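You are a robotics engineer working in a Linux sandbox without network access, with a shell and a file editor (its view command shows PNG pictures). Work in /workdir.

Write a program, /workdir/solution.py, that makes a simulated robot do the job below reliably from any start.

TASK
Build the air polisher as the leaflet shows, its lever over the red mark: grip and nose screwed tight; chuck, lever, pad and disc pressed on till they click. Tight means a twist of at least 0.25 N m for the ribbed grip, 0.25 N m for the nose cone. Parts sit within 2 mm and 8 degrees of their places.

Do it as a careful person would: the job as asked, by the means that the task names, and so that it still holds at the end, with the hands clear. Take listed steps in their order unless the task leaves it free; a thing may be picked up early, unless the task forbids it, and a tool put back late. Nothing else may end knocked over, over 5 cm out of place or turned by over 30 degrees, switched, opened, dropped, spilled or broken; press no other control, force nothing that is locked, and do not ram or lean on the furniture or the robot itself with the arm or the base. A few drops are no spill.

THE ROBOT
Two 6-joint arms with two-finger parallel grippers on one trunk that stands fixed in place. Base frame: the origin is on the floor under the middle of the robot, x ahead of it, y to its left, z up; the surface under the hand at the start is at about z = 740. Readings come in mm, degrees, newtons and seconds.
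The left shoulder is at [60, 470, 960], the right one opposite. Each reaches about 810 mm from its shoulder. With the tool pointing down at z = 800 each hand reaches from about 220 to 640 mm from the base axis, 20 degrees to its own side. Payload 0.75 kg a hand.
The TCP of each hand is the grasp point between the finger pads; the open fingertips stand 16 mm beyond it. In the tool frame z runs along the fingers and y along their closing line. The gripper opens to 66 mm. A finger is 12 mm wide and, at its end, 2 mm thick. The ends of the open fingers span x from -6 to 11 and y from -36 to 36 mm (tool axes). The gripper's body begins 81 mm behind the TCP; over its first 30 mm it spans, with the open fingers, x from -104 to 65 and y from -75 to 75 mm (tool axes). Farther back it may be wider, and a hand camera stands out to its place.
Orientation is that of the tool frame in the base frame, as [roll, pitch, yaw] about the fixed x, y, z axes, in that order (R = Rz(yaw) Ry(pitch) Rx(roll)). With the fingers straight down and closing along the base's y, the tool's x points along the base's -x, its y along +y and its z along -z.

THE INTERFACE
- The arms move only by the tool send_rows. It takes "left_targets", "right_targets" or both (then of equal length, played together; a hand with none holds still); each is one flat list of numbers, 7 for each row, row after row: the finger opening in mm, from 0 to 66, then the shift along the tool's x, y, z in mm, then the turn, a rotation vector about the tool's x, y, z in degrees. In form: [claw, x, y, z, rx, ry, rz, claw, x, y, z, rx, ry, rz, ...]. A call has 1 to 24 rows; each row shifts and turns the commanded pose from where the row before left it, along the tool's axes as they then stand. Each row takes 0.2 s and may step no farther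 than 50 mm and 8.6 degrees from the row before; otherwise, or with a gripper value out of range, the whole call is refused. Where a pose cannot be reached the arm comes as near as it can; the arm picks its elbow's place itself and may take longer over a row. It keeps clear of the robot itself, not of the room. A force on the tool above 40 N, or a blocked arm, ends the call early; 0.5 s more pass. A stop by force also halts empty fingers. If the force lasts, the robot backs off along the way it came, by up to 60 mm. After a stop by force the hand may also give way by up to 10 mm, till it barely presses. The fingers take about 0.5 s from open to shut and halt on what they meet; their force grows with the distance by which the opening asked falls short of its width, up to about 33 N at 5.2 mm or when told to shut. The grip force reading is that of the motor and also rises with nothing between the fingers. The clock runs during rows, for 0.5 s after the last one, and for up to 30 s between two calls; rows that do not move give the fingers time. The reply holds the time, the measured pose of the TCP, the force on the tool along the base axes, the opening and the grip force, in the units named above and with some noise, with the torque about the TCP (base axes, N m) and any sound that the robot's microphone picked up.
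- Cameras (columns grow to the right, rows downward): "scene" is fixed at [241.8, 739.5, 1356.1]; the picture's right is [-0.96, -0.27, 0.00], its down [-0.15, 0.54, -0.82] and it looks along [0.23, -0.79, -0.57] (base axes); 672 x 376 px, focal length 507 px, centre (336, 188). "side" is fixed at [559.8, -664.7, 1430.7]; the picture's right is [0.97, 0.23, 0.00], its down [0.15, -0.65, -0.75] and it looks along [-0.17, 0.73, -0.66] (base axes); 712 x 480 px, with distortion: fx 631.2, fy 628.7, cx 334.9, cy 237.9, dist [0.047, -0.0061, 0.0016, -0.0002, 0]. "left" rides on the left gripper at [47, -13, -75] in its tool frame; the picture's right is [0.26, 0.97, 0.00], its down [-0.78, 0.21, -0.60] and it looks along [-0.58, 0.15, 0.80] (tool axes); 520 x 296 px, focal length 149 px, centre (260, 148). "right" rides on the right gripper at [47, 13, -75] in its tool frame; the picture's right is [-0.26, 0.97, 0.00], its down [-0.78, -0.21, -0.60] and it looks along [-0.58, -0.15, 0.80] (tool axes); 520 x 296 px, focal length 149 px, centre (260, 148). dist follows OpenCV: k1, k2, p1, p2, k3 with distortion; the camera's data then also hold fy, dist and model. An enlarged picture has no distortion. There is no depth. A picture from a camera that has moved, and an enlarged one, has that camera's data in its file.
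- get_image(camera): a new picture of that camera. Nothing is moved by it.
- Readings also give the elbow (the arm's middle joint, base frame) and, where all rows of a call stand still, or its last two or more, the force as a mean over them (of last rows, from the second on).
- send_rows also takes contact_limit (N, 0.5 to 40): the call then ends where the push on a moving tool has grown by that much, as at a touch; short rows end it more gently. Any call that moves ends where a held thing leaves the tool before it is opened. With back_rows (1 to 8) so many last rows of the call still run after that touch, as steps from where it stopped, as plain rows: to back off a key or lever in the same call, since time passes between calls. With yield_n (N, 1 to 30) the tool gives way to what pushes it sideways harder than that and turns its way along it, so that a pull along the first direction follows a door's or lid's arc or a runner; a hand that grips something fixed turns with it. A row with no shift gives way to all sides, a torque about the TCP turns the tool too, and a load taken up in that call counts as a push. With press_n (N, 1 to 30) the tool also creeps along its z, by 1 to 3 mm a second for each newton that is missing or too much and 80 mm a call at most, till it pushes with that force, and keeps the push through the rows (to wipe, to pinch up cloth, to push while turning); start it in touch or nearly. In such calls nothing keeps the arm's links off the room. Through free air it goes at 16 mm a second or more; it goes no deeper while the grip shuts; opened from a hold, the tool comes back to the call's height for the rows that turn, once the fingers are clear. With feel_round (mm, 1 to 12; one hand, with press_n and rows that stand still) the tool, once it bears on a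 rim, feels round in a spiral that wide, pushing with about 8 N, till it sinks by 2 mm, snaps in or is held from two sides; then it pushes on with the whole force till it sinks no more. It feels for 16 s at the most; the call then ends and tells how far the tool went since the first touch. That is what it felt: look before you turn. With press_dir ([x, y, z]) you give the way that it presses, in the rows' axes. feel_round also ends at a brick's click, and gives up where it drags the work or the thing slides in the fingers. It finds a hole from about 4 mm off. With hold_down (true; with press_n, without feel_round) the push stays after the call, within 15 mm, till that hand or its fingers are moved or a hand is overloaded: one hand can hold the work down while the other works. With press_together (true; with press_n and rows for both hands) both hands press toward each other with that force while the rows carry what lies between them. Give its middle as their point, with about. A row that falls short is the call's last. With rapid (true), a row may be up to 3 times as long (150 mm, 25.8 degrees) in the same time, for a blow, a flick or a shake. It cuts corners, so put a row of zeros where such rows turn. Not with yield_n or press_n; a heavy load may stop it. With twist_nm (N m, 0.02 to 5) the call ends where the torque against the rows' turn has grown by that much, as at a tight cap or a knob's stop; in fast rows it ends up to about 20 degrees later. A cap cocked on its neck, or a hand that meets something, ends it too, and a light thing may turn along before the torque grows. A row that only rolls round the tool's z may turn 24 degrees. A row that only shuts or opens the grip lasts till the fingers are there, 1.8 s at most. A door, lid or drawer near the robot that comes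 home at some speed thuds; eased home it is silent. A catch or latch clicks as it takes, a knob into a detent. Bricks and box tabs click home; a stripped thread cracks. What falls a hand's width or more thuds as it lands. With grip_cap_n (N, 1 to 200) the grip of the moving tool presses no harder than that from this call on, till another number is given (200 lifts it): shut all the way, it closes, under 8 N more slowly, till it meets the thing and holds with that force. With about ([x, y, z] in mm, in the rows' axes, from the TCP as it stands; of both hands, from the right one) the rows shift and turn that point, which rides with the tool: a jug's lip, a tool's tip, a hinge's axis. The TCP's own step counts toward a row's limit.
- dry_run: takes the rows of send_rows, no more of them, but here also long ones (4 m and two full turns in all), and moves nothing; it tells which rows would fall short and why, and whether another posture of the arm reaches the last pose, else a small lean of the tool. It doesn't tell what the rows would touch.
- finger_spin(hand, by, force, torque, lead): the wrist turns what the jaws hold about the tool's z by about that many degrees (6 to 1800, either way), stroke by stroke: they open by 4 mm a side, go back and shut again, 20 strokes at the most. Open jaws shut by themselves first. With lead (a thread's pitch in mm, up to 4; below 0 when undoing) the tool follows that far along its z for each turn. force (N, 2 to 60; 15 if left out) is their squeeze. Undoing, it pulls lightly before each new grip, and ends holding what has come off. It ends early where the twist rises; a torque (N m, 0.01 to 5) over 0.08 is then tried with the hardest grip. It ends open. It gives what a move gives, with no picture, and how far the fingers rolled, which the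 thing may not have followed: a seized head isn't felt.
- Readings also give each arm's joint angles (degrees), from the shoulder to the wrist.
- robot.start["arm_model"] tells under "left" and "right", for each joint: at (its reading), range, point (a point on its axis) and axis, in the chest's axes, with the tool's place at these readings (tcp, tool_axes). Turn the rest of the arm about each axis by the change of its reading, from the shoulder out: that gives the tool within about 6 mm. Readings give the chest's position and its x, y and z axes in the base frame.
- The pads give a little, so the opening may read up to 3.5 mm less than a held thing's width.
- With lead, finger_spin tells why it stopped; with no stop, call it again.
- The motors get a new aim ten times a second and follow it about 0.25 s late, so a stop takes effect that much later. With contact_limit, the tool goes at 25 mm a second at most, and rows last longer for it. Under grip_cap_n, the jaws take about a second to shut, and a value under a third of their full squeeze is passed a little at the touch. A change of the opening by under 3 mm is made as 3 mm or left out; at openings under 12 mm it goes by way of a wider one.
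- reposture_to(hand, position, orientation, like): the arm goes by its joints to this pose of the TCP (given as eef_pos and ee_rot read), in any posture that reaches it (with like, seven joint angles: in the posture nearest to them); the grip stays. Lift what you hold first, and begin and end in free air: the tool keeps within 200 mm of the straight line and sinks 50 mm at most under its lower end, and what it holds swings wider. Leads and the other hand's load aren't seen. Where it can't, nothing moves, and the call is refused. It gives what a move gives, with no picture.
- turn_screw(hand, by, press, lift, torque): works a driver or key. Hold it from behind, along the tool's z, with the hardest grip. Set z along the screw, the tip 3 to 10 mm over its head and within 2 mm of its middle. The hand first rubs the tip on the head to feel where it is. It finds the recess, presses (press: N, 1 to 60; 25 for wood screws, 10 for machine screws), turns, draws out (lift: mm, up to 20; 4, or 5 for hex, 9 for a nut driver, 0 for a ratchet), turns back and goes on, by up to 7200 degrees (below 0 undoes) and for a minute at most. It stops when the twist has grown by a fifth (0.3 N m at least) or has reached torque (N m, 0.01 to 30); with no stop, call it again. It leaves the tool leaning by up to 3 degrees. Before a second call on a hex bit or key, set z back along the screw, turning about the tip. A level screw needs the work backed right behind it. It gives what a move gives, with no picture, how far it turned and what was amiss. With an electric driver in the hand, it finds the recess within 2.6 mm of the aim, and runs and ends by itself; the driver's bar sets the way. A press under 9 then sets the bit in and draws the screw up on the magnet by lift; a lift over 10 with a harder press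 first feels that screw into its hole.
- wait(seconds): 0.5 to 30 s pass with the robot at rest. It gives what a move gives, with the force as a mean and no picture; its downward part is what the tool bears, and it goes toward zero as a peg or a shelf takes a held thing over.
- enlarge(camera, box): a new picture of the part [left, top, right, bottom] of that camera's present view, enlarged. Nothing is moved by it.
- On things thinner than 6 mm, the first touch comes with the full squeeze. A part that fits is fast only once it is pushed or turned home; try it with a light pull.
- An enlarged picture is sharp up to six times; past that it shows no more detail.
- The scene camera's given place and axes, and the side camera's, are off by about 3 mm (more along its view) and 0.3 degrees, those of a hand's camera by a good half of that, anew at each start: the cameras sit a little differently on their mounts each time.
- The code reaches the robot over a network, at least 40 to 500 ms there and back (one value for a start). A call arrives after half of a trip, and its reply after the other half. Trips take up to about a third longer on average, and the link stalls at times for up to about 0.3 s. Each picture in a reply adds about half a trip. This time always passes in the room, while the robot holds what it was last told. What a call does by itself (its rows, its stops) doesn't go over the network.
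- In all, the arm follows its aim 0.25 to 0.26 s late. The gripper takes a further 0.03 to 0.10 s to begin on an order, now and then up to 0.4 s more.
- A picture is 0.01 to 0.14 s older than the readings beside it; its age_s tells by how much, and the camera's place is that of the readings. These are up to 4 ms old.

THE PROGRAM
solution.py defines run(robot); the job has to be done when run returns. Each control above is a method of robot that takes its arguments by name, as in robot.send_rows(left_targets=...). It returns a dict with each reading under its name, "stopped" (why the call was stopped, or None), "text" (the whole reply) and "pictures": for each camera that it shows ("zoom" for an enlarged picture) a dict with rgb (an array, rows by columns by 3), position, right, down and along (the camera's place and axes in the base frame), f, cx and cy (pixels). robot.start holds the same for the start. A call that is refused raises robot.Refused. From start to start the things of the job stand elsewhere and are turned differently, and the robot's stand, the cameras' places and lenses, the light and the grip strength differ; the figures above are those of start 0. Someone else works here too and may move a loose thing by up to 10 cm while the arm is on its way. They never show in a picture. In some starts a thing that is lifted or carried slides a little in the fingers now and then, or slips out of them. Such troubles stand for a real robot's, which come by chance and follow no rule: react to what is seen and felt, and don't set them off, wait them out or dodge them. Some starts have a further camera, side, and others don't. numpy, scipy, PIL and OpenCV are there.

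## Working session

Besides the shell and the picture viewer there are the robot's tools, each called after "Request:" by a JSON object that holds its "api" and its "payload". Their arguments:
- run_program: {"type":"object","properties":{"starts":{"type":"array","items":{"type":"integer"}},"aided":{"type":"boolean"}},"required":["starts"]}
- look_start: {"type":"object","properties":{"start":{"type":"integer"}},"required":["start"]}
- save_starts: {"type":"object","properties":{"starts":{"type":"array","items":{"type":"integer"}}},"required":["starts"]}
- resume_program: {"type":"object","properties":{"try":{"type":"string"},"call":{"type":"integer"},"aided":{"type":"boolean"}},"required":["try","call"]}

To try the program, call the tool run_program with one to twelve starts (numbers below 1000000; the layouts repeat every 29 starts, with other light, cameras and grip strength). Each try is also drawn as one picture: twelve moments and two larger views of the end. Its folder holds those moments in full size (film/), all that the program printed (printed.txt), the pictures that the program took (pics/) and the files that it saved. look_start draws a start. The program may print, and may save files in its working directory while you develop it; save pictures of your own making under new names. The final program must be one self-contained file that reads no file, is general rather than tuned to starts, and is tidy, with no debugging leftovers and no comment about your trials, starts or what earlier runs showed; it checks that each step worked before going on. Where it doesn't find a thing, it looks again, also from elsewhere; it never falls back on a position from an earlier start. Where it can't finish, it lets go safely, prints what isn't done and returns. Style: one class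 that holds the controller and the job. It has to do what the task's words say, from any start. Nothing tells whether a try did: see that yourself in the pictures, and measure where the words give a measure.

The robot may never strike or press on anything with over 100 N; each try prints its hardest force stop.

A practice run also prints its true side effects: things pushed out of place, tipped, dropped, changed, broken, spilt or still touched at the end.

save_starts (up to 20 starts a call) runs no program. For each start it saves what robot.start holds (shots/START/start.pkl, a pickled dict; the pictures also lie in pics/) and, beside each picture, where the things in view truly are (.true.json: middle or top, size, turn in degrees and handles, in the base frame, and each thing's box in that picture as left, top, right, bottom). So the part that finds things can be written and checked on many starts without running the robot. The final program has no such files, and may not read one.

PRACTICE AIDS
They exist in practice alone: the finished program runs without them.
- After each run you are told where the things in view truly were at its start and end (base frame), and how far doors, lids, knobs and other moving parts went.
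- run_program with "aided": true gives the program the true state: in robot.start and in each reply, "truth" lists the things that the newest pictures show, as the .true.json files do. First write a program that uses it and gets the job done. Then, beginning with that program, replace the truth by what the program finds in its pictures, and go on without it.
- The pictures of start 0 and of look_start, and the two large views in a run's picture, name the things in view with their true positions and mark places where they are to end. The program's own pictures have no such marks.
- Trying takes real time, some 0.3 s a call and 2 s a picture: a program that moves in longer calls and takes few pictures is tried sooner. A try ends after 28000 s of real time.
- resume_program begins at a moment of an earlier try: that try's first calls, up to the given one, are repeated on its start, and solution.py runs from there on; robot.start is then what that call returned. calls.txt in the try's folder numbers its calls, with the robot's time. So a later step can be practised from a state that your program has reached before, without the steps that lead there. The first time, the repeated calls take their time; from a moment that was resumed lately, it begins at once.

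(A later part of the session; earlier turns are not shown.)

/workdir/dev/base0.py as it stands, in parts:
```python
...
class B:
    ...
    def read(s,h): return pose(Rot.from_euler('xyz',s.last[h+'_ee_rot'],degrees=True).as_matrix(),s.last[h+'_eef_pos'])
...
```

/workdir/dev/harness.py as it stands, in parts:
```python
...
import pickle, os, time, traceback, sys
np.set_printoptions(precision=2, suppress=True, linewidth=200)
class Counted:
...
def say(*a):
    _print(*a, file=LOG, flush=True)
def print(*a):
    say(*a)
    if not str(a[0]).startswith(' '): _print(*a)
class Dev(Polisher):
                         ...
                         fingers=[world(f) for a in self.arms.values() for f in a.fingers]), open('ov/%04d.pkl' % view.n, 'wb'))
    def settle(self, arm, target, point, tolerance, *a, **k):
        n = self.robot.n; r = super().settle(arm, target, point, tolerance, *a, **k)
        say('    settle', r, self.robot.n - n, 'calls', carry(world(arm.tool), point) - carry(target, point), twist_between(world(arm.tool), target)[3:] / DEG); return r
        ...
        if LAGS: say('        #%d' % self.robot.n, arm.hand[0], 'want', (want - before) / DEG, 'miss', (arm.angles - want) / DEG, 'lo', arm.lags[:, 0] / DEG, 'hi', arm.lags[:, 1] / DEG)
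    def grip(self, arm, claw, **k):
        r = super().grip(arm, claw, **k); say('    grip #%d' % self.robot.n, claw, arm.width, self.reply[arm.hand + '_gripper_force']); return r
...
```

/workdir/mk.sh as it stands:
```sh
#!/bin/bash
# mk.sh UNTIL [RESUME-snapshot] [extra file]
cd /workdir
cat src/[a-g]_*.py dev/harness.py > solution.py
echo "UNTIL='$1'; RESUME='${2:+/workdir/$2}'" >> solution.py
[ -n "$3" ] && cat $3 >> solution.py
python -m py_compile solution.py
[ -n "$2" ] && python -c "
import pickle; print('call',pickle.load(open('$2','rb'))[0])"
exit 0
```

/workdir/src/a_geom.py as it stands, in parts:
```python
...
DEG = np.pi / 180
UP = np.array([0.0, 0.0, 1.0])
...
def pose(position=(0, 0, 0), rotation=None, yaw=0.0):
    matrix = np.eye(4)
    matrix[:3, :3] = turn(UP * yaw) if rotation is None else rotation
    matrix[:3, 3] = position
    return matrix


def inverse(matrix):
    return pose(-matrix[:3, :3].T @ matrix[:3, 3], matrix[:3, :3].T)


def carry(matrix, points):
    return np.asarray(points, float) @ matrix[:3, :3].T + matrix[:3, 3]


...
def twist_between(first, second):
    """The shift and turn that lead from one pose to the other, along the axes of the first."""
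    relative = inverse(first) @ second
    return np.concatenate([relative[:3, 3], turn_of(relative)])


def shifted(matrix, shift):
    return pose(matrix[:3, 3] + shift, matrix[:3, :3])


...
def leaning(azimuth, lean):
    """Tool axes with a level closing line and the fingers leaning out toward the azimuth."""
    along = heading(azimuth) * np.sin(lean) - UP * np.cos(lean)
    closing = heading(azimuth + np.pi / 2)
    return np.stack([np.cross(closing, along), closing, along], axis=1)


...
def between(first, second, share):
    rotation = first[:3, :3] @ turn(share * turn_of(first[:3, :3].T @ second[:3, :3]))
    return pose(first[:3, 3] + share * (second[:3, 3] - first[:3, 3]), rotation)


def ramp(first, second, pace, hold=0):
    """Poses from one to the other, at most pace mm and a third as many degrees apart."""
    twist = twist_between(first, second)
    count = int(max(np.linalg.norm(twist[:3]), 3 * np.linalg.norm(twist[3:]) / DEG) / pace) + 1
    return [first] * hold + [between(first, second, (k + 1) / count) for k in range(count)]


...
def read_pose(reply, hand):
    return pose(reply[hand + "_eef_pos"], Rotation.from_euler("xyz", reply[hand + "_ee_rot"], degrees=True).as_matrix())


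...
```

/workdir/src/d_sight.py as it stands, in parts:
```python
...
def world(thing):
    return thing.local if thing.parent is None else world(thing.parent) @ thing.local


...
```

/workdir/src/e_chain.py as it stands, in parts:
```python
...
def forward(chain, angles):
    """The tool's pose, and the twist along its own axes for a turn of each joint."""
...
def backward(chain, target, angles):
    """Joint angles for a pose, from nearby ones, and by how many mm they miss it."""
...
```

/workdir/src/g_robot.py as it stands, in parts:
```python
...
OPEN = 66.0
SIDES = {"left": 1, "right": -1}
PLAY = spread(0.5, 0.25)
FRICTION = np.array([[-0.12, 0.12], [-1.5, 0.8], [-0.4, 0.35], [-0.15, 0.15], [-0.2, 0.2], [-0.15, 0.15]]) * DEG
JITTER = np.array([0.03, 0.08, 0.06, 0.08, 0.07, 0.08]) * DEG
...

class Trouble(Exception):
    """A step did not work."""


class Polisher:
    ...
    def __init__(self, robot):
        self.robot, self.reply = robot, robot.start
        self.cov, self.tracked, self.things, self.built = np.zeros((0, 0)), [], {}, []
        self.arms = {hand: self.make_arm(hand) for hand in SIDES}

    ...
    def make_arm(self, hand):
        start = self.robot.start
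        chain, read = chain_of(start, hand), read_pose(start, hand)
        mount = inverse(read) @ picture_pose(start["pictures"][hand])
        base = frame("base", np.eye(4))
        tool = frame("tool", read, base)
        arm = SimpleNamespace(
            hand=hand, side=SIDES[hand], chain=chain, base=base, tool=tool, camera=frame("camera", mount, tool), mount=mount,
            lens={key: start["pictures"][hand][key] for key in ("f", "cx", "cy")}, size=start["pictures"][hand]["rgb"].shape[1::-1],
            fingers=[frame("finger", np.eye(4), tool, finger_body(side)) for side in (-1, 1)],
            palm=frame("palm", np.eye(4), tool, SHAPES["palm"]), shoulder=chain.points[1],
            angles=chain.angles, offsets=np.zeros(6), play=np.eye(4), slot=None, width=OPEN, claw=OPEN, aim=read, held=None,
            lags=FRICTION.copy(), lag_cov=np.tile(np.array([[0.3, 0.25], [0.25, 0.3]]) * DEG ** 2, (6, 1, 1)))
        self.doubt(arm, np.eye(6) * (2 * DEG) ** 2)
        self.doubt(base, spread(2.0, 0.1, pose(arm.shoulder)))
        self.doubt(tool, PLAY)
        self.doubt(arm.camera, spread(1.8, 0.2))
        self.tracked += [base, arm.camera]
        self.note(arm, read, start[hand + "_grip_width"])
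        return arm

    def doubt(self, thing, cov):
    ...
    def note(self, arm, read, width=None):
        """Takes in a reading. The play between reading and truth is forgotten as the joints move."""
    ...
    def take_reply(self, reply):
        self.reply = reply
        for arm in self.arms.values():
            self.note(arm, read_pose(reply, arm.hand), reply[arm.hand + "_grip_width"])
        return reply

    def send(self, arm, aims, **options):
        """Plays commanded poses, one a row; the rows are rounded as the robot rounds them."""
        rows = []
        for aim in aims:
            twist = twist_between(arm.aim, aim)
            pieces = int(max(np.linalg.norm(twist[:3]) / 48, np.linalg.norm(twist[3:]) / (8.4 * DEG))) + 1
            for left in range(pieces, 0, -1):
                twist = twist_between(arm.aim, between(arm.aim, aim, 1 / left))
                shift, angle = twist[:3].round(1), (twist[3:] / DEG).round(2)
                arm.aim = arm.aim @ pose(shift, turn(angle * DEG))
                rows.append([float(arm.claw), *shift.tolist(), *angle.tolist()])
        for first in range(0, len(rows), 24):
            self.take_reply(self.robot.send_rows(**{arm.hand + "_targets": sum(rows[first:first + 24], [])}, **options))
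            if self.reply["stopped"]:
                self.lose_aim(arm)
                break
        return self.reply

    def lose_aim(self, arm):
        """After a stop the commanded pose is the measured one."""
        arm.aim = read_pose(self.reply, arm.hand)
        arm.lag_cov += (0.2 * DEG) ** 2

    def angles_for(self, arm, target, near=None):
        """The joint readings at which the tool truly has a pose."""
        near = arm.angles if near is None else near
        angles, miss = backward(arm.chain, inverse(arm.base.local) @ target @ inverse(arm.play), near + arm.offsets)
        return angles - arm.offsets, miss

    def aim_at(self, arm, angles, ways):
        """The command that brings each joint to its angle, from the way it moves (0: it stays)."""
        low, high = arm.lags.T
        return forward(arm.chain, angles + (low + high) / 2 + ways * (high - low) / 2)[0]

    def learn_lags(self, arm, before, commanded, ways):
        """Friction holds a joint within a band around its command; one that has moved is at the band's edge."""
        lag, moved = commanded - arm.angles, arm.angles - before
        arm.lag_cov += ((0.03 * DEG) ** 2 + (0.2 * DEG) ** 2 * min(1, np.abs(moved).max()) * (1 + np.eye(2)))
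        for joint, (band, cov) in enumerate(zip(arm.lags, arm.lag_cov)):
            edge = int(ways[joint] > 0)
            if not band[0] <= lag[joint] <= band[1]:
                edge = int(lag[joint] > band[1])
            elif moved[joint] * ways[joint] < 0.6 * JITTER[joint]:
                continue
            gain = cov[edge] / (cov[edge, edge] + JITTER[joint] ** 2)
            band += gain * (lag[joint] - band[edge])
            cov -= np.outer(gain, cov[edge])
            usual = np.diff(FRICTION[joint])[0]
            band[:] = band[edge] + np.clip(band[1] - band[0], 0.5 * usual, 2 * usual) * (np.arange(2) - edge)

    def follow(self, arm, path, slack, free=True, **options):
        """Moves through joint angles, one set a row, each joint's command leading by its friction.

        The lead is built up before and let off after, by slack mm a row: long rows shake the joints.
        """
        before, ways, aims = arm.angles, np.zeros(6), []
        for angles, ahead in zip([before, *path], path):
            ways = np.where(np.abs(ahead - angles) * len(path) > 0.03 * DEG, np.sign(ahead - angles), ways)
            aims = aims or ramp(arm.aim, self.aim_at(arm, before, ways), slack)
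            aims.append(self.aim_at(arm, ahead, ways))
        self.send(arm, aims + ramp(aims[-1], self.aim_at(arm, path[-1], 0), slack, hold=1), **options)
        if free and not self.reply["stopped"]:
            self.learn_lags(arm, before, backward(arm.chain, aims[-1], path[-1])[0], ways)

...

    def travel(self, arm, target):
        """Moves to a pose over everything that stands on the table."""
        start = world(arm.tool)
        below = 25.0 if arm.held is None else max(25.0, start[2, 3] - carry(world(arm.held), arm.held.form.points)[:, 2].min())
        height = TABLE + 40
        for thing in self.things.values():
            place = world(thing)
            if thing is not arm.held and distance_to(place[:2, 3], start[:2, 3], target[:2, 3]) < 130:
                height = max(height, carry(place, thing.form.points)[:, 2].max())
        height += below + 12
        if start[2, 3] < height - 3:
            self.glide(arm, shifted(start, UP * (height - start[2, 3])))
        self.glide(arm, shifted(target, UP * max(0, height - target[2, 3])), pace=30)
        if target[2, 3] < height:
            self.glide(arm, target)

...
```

```bash
cd /workdir; python - <<'E'
s=open('src/g_robot.py').read()
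a=s.index("    def lose_aim(self, arm):"); b=s.index("    def travel(self, arm, target):")
new='''    def angles_for(self, arm, target, near=None):
        """The joint readings at which the tool truly has a pose."""
        near = arm.angles if near is None else near
        angles, miss = backward(arm.chain, inverse(arm.base.local) @ target @ inverse(arm.play), near + arm.offsets)
        return angles - arm.offsets, miss

    def lag_model(self, arm, angles, ways):
        """By how much each joint trails its command, as a usual value and as rows that weigh arm.drag.

        Friction holds a joint within a band; one that moves is at the band's edge (way 1 or -1).
        arm.drag holds how middle and half width of the bands differ from the usual, and the small
        turn by which the motors' aim falls short of the command.
        """
        half = HALF_BAND + LOAD_SHARE * angles
        short = np.linalg.inv(forward(arm.chain, angles)[1])[:, 3:]
        return BAND_TOP + (ways - 1) * half, np.hstack([np.eye(6), np.eye(6) * ways, short])

    def lags(self, arm, angles, ways):
        usual, rows = self.lag_model(arm, angles, ways)
        return usual + rows @ arm.drag

    def aim_at(self, arm, angles, ways):
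        return forward(arm.chain, angles + self.lags(arm, angles, ways))[0]

    def forget_turn(self, arm):
        arm.drag[12:] = arm.drag_cov[12:] = arm.drag_cov[:, 12:] = 0
        arm.drag_cov[12:, 12:] = np.eye(3) * (0.22 * DEG) ** 2

    def learn_lags(self, arm, before, ways):
        """Kalman update of the friction bands after a move through free air."""
        lag, moved = backward(arm.chain, arm.aim, arm.angles)[0] - arm.angles, arm.angles - before
        low, high = self.lags(arm, arm.angles, -1), self.lags(arm, arm.angles, 1)
        ways = np.where(lag > high, 1, np.where(lag < low, -1, np.where(moved * ways > 1.5 * JITTER, ways, 0)))
        usual, rows = self.lag_model(arm, arm.angles, ways)
        noise = np.diag((JITTER + (ways == 0) * HALF_BAND * (3, 10, 3, 0.6, 0.6, 0.6)) ** 2)
        arm.drag_cov += np.diag(DRAG_DRIFT ** 2) * (0.02 + min(1, np.abs(moved).max()))
        gain = arm.drag_cov @ rows.T @ np.linalg.inv(rows @ arm.drag_cov @ rows.T + noise)
        arm.drag += gain @ (lag - usual - rows @ arm.drag)
        arm.drag_cov -= gain @ rows @ arm.drag_cov
        arm.drag[6:12] = np.maximum(arm.drag[6:12], -0.7 * HALF_BAND)

    def follow(self, arm, path, slack=12.0, free=True, **options):
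        """Moves through joint angles, one set a row; each command leads by its joint's friction, built up by slack mm a row."""
        before, ways, aims = arm.angles, np.zeros(6), []
        self.forget_turn(arm)
        for angles, ahead in zip([before, *path], path):
            ways = np.where(np.abs(ahead - angles) * len(path) > 0.05 * DEG, np.sign(ahead - angles), ways)
            aims = aims or ramp(arm.aim, self.aim_at(arm, before, ways), slack)
            aims.append(self.aim_at(arm, ahead, ways))
        self.send(arm, aims, **options)
        if free and not self.reply["stopped"]:
            self.learn_lags(arm, before, ways)

    def trace(self, arm, poses, **options):
        path = [arm.angles]
        for place in poses:
            angles, miss = self.angles_for(arm, place, path[-1])
            if miss > 3:
                raise Trouble(f"a place is out of the {arm.hand} arm's reach")
            path.append(angles)
        self.follow(arm, path[1:], **options)

    def glide(self, arm, target, pace=25.0, **options):
        """Moves the tool straight to a true pose, easing in and out; pace is in mm a row."""
        start = world(arm.tool)
        twist = twist_between(start, target)
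        count = int(1.5 * max(np.linalg.norm(twist[:3]) / pace, np.linalg.norm(twist[3:]) / (6 * DEG))) + 2
        shares = np.arange(1, count + 1) / count
        self.trace(arm, [between(start, target, share * share * (3 - 2 * share)) for share in shares], **options)

    def steer(self, arm, point, goal, pace=2.0, free=True, **options):
        """Takes a point of the tool a short way to a goal by shifts alone, since every turn shakes the wrist.

        Each row is the shift that does best on a sample of the friction bands that are thought possible.
        """
        place, before = world(arm.tool), arm.angles
        jacobian = forward(arm.chain, before + arm.offsets)[1]
        slope = place[:3, :3] @ (jacobian[:3] + np.cross(jacobian[3:].T, point).T)
        lead = np.linalg.inv(forward(arm.chain, before)[1])[:, :3] @ arm.aim[:3, :3].T
        lag = backward(arm.chain, arm.aim, before)[0] - before
        drags = self.chance.multivariate_normal(arm.drag, arm.drag_cov, 32, check_valid="ignore")
        low, high = (usual + drags @ rows.T for usual, rows in (self.lag_model(arm, before, way) for way in (-1, 1)))
        low, high = np.minimum(low, lag), np.maximum(high, lag)
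        gap, moved, shift, aims = goal - carry(place, point), np.zeros((32, 6)), np.zeros(3), []
        count = int(np.linalg.norm(gap) / pace) + 1
        for row in range(count):
            last, rough = shift, self.chance.normal(0, 0.25, (32, 3)) @ lead.T
            for width in (2 + pace, 1.5, 0.5, 0.2):
                shifts = shift + self.chance.normal(0, width, (200, 3)) * (np.arange(200) > 0)[:, None]
                commands = (lag + shifts @ lead.T)[:, None] + rough
                outcomes = np.clip(moved, commands - high, commands - low)
                misses = (outcomes @ slope.T - gap * (row + 1) / count) * (1, 1, 0.35)
                best = np.argmin((misses ** 2).sum(axis=2).mean(axis=1) + 0.002 * ((shifts - last) ** 2).sum(axis=1))
                shift = shifts[best]
            moved = outcomes[best]
            aims.append(shifted(arm.aim, shift))
        self.send(arm, aims, **options)
        if free and not self.reply["stopped"]:
            self.learn_lags(arm, before, np.sign(arm.angles - before))

    def settle(self, arm, point, goal, tolerance, depth=1.0, tries=8):
        """Steers till a point of the tool is near its goal, sideways and in depth."""
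        for attempt in range(tries + 1):
            gap = goal - carry(world(arm.tool), point)
            good = np.hypot(*gap[:2]) < tolerance * (1 + attempt / 10) and abs(gap[2]) < depth
            if good or attempt == tries:
                return good
            self.steer(arm, point, goal)

    def grip(self, arm, claw, **options):
        arm.claw = claw
        self.send(arm, [arm.aim], **options)

    def rest(self, arm):
        """Sets the command so that no joint pushes or creeps."""
        self.forget_turn(arm)
        self.send(arm, ramp(arm.aim, self.aim_at(arm, arm.angles, 0), 5.0))

'''
s=s[:a]+new+s[b:]
a=s.index("FRICTION ="); b=s.index("class Trouble")
s=s[:a]+'''BAND_TOP = np.array([0.13, 0.5, 0.5, 0.15, -0.15, 0.1]) * DEG
HALF_BAND = np.array([0.13, 0.83, 0.33, 0.12, 0.12, 0.15]) * DEG
LOAD_SHARE = np.array([0, 0.0125, 0, 0, 0, 0])
JITTER = np.array([0.04, 0.07, 0.08, 0.09, 0.1, 0.09]) * DEG
DRAG_DRIFT = np.array([0.01, 0.15, 0.08, 0.05, 0.05, 0.02, 0.01, 0.08, 0.03, 0.01, 0.01, 0.01, 0, 0, 0]) * DEG


'''+s[b:]
s=s.replace('''            lags=FRICTION.copy(), lag_cov=np.tile(np.array([[0.3, 0.25], [0.25, 0.3]]) * DEG ** 2, (6, 1, 1)))''','''            drag=np.zeros(15), drag_cov=np.diag((3 * DRAG_DRIFT) ** 2))''')
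s=s.replace('''        self.note(arm, read, start[hand + "_grip_width"])
''','''        self.note(arm, read, start[hand + "_grip_width"])
        arm.aim = self.aim_at(arm, arm.angles, 0) if START_LAG else read
''')
s=s.replace("SIDES = {","START_LAG = False\nSIDES = {")
s=s.replace('''                self.lose_aim(arm)
''','''                arm.aim = read_pose(self.reply, arm.hand)
                self.forget_turn(arm)
''')
s=s.replace("self.robot, self.reply = robot, robot.start","self.robot, self.reply, self.chance = robot, robot.start, np.random.default_rng(0)")
open('src/g_robot.py','w').write(s)
s=open('dev/harness.py').read()
a=s.index("    def settle("); b=s.index("    def grip(")
s=s[:a]+'''    def settle(self, arm, point, goal, *a, **k):
        n = self.robot.n; r = super().settle(arm, point, goal, *a, **k)
        say('    settle', r, self.robot.n - n, 'calls', carry(world(arm.tool), point) - goal); return r
    def learn_lags(self, arm, before, ways):
        super().learn_lags(arm, before, ways)
        if LAGS: say('        #%d' % self.robot.n, arm.hand[0], 'want q', arm.angles / DEG, 'moved', (arm.angles - before) / DEG, 'lag', (backward(arm.chain, arm.aim, arm.angles)[0] - arm.angles) / DEG, 'drag', arm.drag / DEG)
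'''+s[b:]
s=s.replace("linewidth=200","linewidth=400")
open('dev/harness.py','w').write(s)
E
cat > dev/e5.py <<'E'
def AFTER(job):
    arm=job.arms['left']; rng=np.random.default_rng(1); log=[]
    for k in range(14):
        az=rng.choice([-47,-47,0,-85]); z=rng.uniform(840,940)
        T=pose((495,0,z),leaning(az*DEG,30*DEG)); P=carry(inverse(T),(495,0,z-25)); G=carry(T,P)
        job.glide(arm,shifted(T,UP*40+np.r_[rng.normal(0,20,2),0]))
        job.glide(arm,shifted(T,UP*20)); job.glide(arm,shifted(T,UP*5),pace=6)
        err=lambda g: carry(world(arm.tool),P)-g
        out=[err(G+UP*5)]; time.sleep(2); job.take_reply(job.robot.wait(seconds=.5))
        for j in range(6):
            job.steer(arm,P,G); out.append(err(G))
            if np.hypot(*out[-1][:2])<.25 and abs(out[-1][2])<1: break
        job.steer(arm,P,G-UP*3,pace=1.2); e=err(G-UP*3)
        job.steer(arm,P,G-UP*13); e2=err(G-UP*13)
        f=lambda e:' '.join('%4.1f'%x for x in e)
        print('%3d'%az,*[f(e)+' |' for e in out],'>>',f(e),'>>',f(e2),'tilt %.1f'%(np.linalg.norm(twist_between(T,world(arm.tool))[3:])/DEG))
E
./mk.sh survey "" dev/e5.py
```

```text
(no output)
```

Request:
{"api": "run_program", "payload": {"starts": [0]}}

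```text
start 0: the program ran to its end; ended at 117 s after 72 calls; force stops 0; side effects: none; picture: runs/019_start0/film.png
truly, at the start (base frame, mm): tail head middle [341.0, -118.0, 771.0], turned -94.0 degrees; exhaust ring middle [328.0, -257.0, 760.0], turned -94.0 degrees; locating pin middle [533.0, 113.0, 779.0], turned -92.0 degrees; ball bearing middle [381.0, 175.0, 762.0], turned -92.0 degrees; end plate middle [385.0, 249.0, 760.0], turned -92.0 degrees; ball bearing middle [434.0, 174.0, 762.0], turned -92.0 degrees; end plate middle [459.0, 247.0, 760.0], turned -92.0 degrees; motor cylinder middle [535.0, 245.0, 776.0], turned -92.0 degrees; rotor middle [530.0, 171.0, 796.0], turned -92.0 degrees; vane middle [379.0, 117.0, 765.0], turned -92.0 degrees; vane middle [415.0, 116.0, 765.0], turned -92.0 degrees; vane middle [451.0, 115.0, 765.0], turned -92.0 degrees; vane middle [487.0, 114.0, 765.0], turned -92.0 degrees; shaft spacer middle [480.0, 172.0, 764.0], turned -92.0 degrees; ribbed grip middle [480.0, -263.0, 794.0], turned -94.0 degrees; nose cone middle [422.0, -163.0, 771.0], turned -94.0 degrees
truly, at the end (base frame, mm): tail head middle [341.0, -118.0, 771.0], turned -94.0 degrees; exhaust ring middle [328.0, -257.0, 760.0], turned -94.0 degrees; locating pin middle [533.0, 113.0, 779.0], turned -92.0 degrees; ball bearing middle [381.0, 175.0, 762.0], turned -92.0 degrees; end plate middle [385.0, 249.0, 760.0], turned -92.0 degrees; ball bearing middle [434.0, 174.0, 762.0], turned -92.0 degrees; end plate middle [459.0, 247.0, 760.0], turned -92.0 degrees; motor cylinder middle [535.0, 245.0, 776.0], turned -92.0 degrees; rotor middle [530.0, 171.0, 796.0], turned -92.0 degrees; vane middle [379.0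, 117.0, 765.0], turned -92.0 degrees; vane middle [415.0, 116.0, 765.0], turned -92.0 degrees; vane middle [451.0, 115.0, 765.0], turned -92.0 degrees; vane middle [487.0, 114.0, 765.0], turned -92.0 degrees; shaft spacer middle [480.0, 172.0, 764.0], turned -92.0 degrees; ribbed grip middle [480.0, -263.0, 794.0], turned -94.0 degrees; nose cone middle [422.0, -163.0, 771.0], turned -94.0 degrees
-47  0.8  0.2  3.9 |  1.2 -0.4  3.0 | -0.0  0.2 -0.5 | >> -0.1  0.1 -0.5 >>  1.2 -1.1  3.6 tilt 0.5
-47 -0.4 -0.8  4.5 |  0.4 -0.2  1.5 | -0.3  0.5 -1.2 | -0.6  0.8 -1.4 | -0.2  0.5  0.0 | -0.1  0.5  0.0 |  0.0  0.2 -0.6 | >> -0.1  0.2  0.1 >>  0.5  0.1  1.6 tilt 0.2
-47  1.0 -0.2  1.6 |  0.9 -1.0  3.2 |  0.4 -0.8 -0.1 | -0.5  0.0 -2.4 | -0.7  0.3 -1.9 | -0.1 -0.5  0.6 | -0.1  0.5  0.2 | >>  1.3 -0.4  3.8 >>  1.4 -0.9  2.1 tilt 0.6
-47  0.2  0.4 -0.0 |  0.3  0.1  1.3 | -0.0  0.7 -1.4 | -0.0  0.6 -0.9 |  0.5  0.1  0.8 |  0.2 -0.1  0.1 | >>  0.9 -0.7  1.2 >>  0.7 -0.9  2.8 tilt 0.7
-47  0.2 -0.3  1.3 |  0.6 -0.2 -0.2 |  0.1 -0.0 -0.7 | >> -0.1  0.0 -0.4 >> -0.2 -0.4 -0.5 tilt 0.7
FAILED in tail ^
  File "solution.py", line 1254, in AFTER
    job.glide(arm,shifted(T,UP*40+np.r_[rng.normal(0,20,2),0]))
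    ~~~~~~~~~^^^^^^^^^^^^^^^^^^^^^^^^^^^^^^^^^^^^^^^^^^^^^^^^^^
  File "solution.py", line 975, in glide
    self.trace(arm, [between(start, target, share * share * (3 - 2 * share)) for share in shares], **options)
    ~~~~~~~~~~^^^^^^^^^^^^^^^^^^^^^^^^^^^^^^^^^^^^^^^^^^^^^^^^^^^^^^^^^^^^^^^^^^^^^^^^^^^^^^^^^^^^^^^^^^^^^^^
  File "solution.py", line 965, in trace
    raise Trouble(f"a place is out of the {arm.hand} arm's reach")
<run_path>.Trouble: a place is out of the left arm's reach

done ['survey'] calls 72 real 89
```

```bash
cd /workdir; grep want runs/019_start0/log.txt | sed -n 5,50p | sed 's/ want q \[[^]]*\]//; s/  */ /g' | cut -c1-210
```

```text
 #12 l moved [ -1.56 36.73 -75.67 0.47 37.13 -1.45] lag [-0.05 -0.07 0.72 -0.01 -0.7 0.17] drag [ 0.03 -0.19 -0.28 0.03 0.05 -0.01 -0.03 -0.05 -0.02 0. -0. 0.01 -0.12 -0.15 0.02]
 #13 l moved [ -1.25 -9.56 20.3 0.73 -11.45 -1.09] lag [-0.16 -2.29 0.85 0.08 -0.59 -0.17] drag [ 0.02 -0.12 -0.13 -0.02 0.06 -0.01 -0.02 -0.14 0.03 0. -0.01 0.01 0. -0.19 -0.05]
 #14 l moved [-0.08 -0. 2.98 -0.4 -2.99 0.28] lag [-0.11 0.61 0.33 0.17 -0.18 -0.12] drag [ 0.02 0.02 -0.13 -0.03 0.07 -0.02 -0.02 -0.03 0.04 -0. -0.01 0. 0.05 0.07 0.13]
 #16 l moved [ 0.05 0.4 0.09 -0.16 -0.48 0.31] lag [ 0.09 0.82 -0.4 0.19 0.24 -0.13] drag [ 0.02 0.09 -0.11 0. 0.1 -0.01 -0.02 0.02 0.04 -0.03 0.01 0. 0.1 0.1 0.09]
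 #17 l moved [ 0.05 0.05 0.49 -0.05 -0.24 0.07] lag [ 0.08 0.2 0.3 0.2 -0.15 -0.14] drag [ 0.02 0.09 -0.11 0. 0.1 -0.01 -0.02 0.02 0.04 -0.03 0.01 -0. 0.1 0.09 0.08]
 #18 l moved [ 0.01 0.02 0.58 -0.01 -0.7 0.02] lag [-0.04 0.37 0.25 0.27 -0.16 -0.28] drag [ 0.02 0.09 -0.11 0.01 0.1 -0.01 -0.02 0.02 0.04 -0.03 0.01 -0. 0.1 0.09 0.07]
 #19 l moved [-0.03 0.52 0.26 0.07 -0.98 -0.14] lag [-0.01 0.76 0.02 0.18 -0.12 -0.13] drag [ 0.02 0.12 -0.16 0.02 0.1 -0.01 -0.02 0.03 0.03 -0.03 0.01 -0.04 0.09 0.09 0. ]
 #20 l moved [ 7.02 21.76 -38.7 -23.53 29.6 53.54] lag [ 0.15 -0.45 1.55 -0.27 -0.78 0.71] drag [ 0.02 -0.19 -0.24 -0.01 0.23 0.01 -0.03 -0.07 0.01 -0.03 0.01 -0.03 0.03 -0.18 -0.25]
 #21 l moved [ 0.1 -9.69 21.65 -1.46 -11.11 5.58] lag [ 0.14 -2.36 0.66 -0.27 -0.46 0.44] drag [ 0.01 0.02 -0.21 -0.02 0.22 0.03 -0.03 -0.21 0.02 -0.03 0.01 -0.03 0.03 -0.17 -0.15]
 #22 l moved [ 0. 0.42 2.43 -0.73 -2.57 1.45] lag [ 0.03 0.68 0.08 0.03 -0.02 0.12] drag [ 0.01 0.14 -0.23 -0. 0.23 0.03 -0.03 -0.12 0.01 -0.03 0.01 -0.03 -0.05 0.08 -0.08]
 #24 l moved [-0.03 0.52 0.07 -0.07 -0.58 0.33] lag [ 0.04 0.4 0.76 -0.08 -0.51 0.33] drag [ 0.01 0.14 -0.2 -0.01 0.22 0.03 -0.03 -0.11 0.02 -0.03 0.01 -0.03 0.05 0.01 -0.12]
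 #25 l moved [ 0.01 0.25 -0.19 -0.03 0.18 0.05] lag [0.14 0.28 0.04 0.07 0.06 0.02] drag [ 0.02 0.11 -0.1 0.01 0.26 0.03 -0.02 -0.13 -0.1 -0.03 0.02 -0.03 0.06 -0.02 -0.09]
 #26 l moved [ 0.06 0.08 -0.13 -0.06 0.16 0.06] lag [ 0.14 -0.08 0.31 0.14 0.05 -0.04] drag [ 0.02 0.12 -0.04 0.02 0.29 0.03 -0.02 -0.13 -0.16 -0.03 0.02 -0.03 0.06 -0.03 -0.08]
 #27 l moved [-0. -0.06 0.14 0.1 -0.07 -0.1 ] lag [ 0.01 -0.14 0.08 0.11 0.24 -0.18] drag [ 0.02 0.11 -0.03 0.02 0.31 0.03 -0.02 -0.13 -0.16 -0.03 0.03 -0.02 0.06 -0.02 -0.06]
 #28 l moved [ 0.02 0.11 -0.17 -0.05 0.15 0.01] lag [-0. -0.43 0.45 0.15 0.08 -0.17] drag [ 0.02 -0.15 -0.03 0.01 0.31 0.02 -0.02 -0.24 -0.16 -0.03 0.04 -0.01 0.06 -0.02 -0.05]
 #29 l moved [-0.05 0.16 0.63 -0.06 -1.26 0.32] lag [-0.11 0.29 0.88 -0.13 -0.45 0.32] drag [ 0.02 -0.07 0. 0.01 0.31 0.03 -0.02 -0.2 -0.11 -0.02 0.05 -0. 0.07 -0.03 -0.06]
 #30 l moved [ -7.65 -13.11 11.88 26.25 -11.85 -61.81] lag [-0.21 -2.18 -0.4 0.54 0.11 -0.69] drag [ 0.02 -0.18 -0.1 0.02 0.31 0.01 -0.01 -0.15 -0.1 -0.02 0.05 0. 0.27 0.1 0.16]
 #31 l moved [ 0.47 -0.33 3.39 -0.1 -3.65 0.44] lag [ 0.05 -2.17 0.73 0.34 -0.58 -0.22] drag [ 0.01 -0.1 -0.06 0.03 0.28 0.01 -0.02 -0.19 -0.08 -0.02 0.05 0. 0.12 -0.21 -0.1 ]
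 #32 l moved [-0. 0.36 2.09 0.12 -2.84 -0.05] lag [-0.19 0.69 0.22 0.23 -0.06 -0.48] drag [ 0. 0.1 -0.09 0.01 0.3 0. -0.01 -0.02 -0.08 -0.02 0.06 0. 0.09 0.07 0.13]
 #34 l moved [-0.01 0.54 0.24 -0. -0.78 -0. ] lag [-0.07 0.42 0.3 0.23 -0.07 -0.46] drag [ 0. 0.04 -0.07 0.01 0.29 0. -0.01 -0.06 -0.08 -0.02 0.06 0. 0.1 0.06 0.12]
 #35 l moved [ 0. -0.01 0.52 -0.01 -0.41 0.01] lag [-0.1 0.45 0.04 0.26 0.06 -0.5 ] drag [ 0. 0.04 -0.11 0.01 0.3 0. -0.01 -0.07 -0.08 -0.02 0.06 0. 0.1 0.08 0.13]
 #36 l moved [ 0. 0.07 -0.15 -0.01 0.28 0. ] lag [-0.08 0.51 -0.53 0.25 0.37 -0.49] drag [ 0. 0.04 -0.16 0.02 0.29 0. -0.01 -0.08 -0.04 -0.03 0.06 0. 0.11 0.09 0.13]
 #37 l moved [-0.01 0.03 -0.34 0.01 0.3 -0.02] lag [-0.02 0.62 -0.64 0.21 0.37 -0.4 ] drag [ 0. 0.08 -0.2 0.02 0.29 0. -0.01 -0.07 -0.01 -0.03 0.06 0. 0.11 0.09 0.13]
 #38 l moved [-0.01 0.02 -0.03 0.01 0.01 -0.01] lag [-0.1 0.4 0.08 0.26 -0.14 -0.5 ] drag [ 0. 0.08 -0.21 0.02 0.29 0. -0.01 -0.06 -0.01 -0.03 0.07 0. 0.11 0.08 0.13]
 #39 l moved [ 0.01 0.1 -0.07 -0.01 -0.03 0.02] lag [-0.05 0.41 0.19 0.23 -0.24 -0.44] drag [ 0. 0.09 -0.23 0.02 0.28 0. -0.01 -0.06 -0. -0.03 0.07 -0. 0.11 0.07 0.14]
 #40 l moved [ 0.01 0.24 -0.06 -0.02 0.02 0.02] lag [-0.08 0.6 -0.47 0.26 0.02 -0.48] drag [ 0. 0.1 -0.23 0.02 0.28 0. -0.01 -0.06 -0. -0.03 0.07 -0. 0.11 0.07 0.14]
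 #41 l moved [-0.01 0.5 0.82 -0.07 -1.52 -0.03] lag [-0.02 0.13 0.16 0.29 0.06 -0.36] drag [ 0. -0.05 -0.22 0.02 0.28 0. -0.01 -0.11 -0. -0.03 0.07 -0. 0.11 0.08 0.14]
 #42 l moved [ 1.46 -4.54 -1.41 -1.08 5.97 1.71] lag [ 0.06 -2.05 -0.5 0.34 0.22 -0.15] drag [ 0. -0.05 -0.24 0.02 0.28 -0.01 -0.02 -0.11 0. -0.03 0.07 -0. 0.13 0.04 0.06]
 #43 l moved [-1.35 2.59 -1.4 0.81 -1.22 -1.67] lag [-0.23 0.5 -0.19 0.62 -0.61 -0.56] drag [-0. 0.04 -0.23 0.05 0.24 -0.01 -0.02 -0.05 0.01 -0.03 0.07 -0. 0.27 -0.16 -0. ]
 #44 l moved [-0.08 1.24 0.74 0.15 -1.78 -0.15] lag [-0.15 0.17 1.26 0.5 -1.15 -0.41] drag [-0. 0.03 -0.15 0.07 0.2 -0.01 -0.02 -0.05 0.02 -0.02 0.07 -0. 0.15 -0.52 -0.01]
 #46 l moved [ 0.05 0.23 0.04 0.03 -0.47 -0.06] lag [ 0.04 0.36 0.61 0.38 -0.58 -0.18] drag [-0. 0.08 -0.14 0.07 0.21 -0.01 -0.02 -0.03 0.03 -0.02 0.08 -0. 0.15 -0.47 -0.03]
 #47 l moved [ 0.02 -0.03 0.73 -0.02 -0.8 0.05] lag [-0.04 0.25 0.83 0.43 -0.59 -0.29] drag [-0. 0.07 -0.18 0.07 0.22 -0.01 -0.02 -0.04 0.02 -0.02 0.08 -0. 0.16 -0.43 -0.03]
 #48 l moved [ 0.02 0.07 0.22 -0.02 0.01 0.02] lag [-0.04 0.04 0.53 0.45 -0.38 -0.29] drag [-0. 0.06 -0.23 0.07 0.22 -0.01 -0.02 -0.04 0.01 -0.03 0.08 -0. 0.16 -0.39 -0.03]
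 #49 l moved [-0. 0.04 -0.25 -0. 0.4 -0.01] lag [-0.23 0.27 -0.17 0.58 -0.11 -0.54] drag [-0.01 0.05 -0.26 0.07 0.23 -0.01 -0.02 -0.05 0.06 -0.02 0.09 -0. 0.19 -0.35 -0.03]
 #50 l moved [ 0.01 -0.07 -0.3 0.01 0.17 0.01] lag [-0.25 0.43 -0.34 0.58 0.1 -0.57] drag [-0.01 0.1 -0.28 0.07 0.25 -0.01 -0.01 -0.04 0.09 -0.02 0.1 0. 0.21 -0.3 -0.02]
 #51 l moved [-0.05 0.01 -0.01 -0.04 0.2 0.06] lag [-0.24 0.19 -0.19 0.65 -0.02 -0.68] drag [-0.01 0.09 -0.28 0.07 0.26 -0.02 -0.01 -0.05 0.1 -0.02 0.11 0. 0.23 -0.29 -0.01]
 #52 l moved [-0.06 0.05 -0.07 0.12 -0.38 -0.2 ] lag [ 0.05 0.23 0.72 0.38 -0.56 -0.17] drag [-0.01 0.09 -0.27 0.07 0.27 -0.02 -0.01 -0.05 0.1 -0.02 0.1 0.01 0.22 -0.27 -0.01]
 #53 l moved [ 0.03 1.11 0.11 -0.05 -0.82 0.06] lag [-0.02 0.45 0.01 0.45 -0.47 -0.28] drag [-0.01 0.11 -0.26 0.07 0.28 -0.02 -0.01 -0.04 0.1 -0.02 0.08 0.01 0.22 -0.26 -0.01]
 #54 l moved [ 0.34 -1.42 -5.56 -0.03 6.69 0.33] lag [ 0.07 -2.39 0.19 0.41 -0.44 -0.09] drag [-0.01 0.05 -0.18 0.08 0.29 -0.02 -0.01 -0.01 0.08 -0.02 0.07 0.01 0.12 -0.26 0.03]
 #55 l moved [-0.31 -0.64 4.99 0.13 -4.45 -0.29] lag [-0.21 -2.18 0.64 0.49 -0.54 -0.54] drag [-0.01 0.08 -0.18 0.09 0.27 -0.03 -0.01 -0.02 0.08 -0.02 0.08 0.01 0.17 -0.16 0.06]
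 #56 l moved [-0.03 0.89 1.42 -0.08 -2.32 -0.03] lag [-0.18 0.48 0.61 0.57 -0.48 -0.5 ] drag [-0.01 0.08 -0.17 0.1 0.26 -0.03 -0.01 -0.02 0.08 -0.02 0.08 0.01 0.18 -0.14 0. ]
 #58 l moved [ 0.01 0.22 0.07 -0.07 -0.5 -0.02] lag [-0.08 0.59 0.57 0.58 -0.54 -0.33] drag [-0.01 0.12 -0.17 0.11 0.26 -0.03 -0.01 0. 0.08 -0.02 0.08 0.01 0.19 -0.15 -0.01]
 #59 l moved [-0.01 0.15 0.17 -0.01 -0.12 -0.01] lag [-0.15 0.54 0.12 0.64 -0.24 -0.43] drag [-0.01 0.11 -0.26 0.11 0.25 -0.03 -0.01 -0.01 0.06 -0.01 0.08 0.01 0.2 -0.1 -0.02]
 #60 l moved [ 0.02 0.13 -0.4 -0.08 0.47 0.15] lag [ 0.03 0.6 -0.56 0.6 0.17 -0.34] drag [-0.01 0.11 -0.28 0.11 0.25 -0.03 -0.01 -0.01 0.09 -0.02 0.09 0. 0.21 -0.07 0.02]
 #61 l moved [-0. 0.06 -0.45 0.01 0.39 -0.01] lag [-0.15 0.61 -0.38 0.71 -0.01 -0.56] drag [-0.01 0.13 -0.28 0.11 0.25 -0.03 -0.01 -0.01 0.08 -0.01 0.09 0. 0.22 -0.08 0.02]
 #62 l moved [ 0.04 0.19 -0.28 -0.03 0.29 0.05] lag [ 0.02 -0.07 0.29 0.61 -0.2 -0.34] drag [-0.01 -0.01 -0.22 0.11 0.27 -0.03 -0.01 -0.05 0.03 -0.01 0.08 0. 0.22 -0.12 0.01]
```

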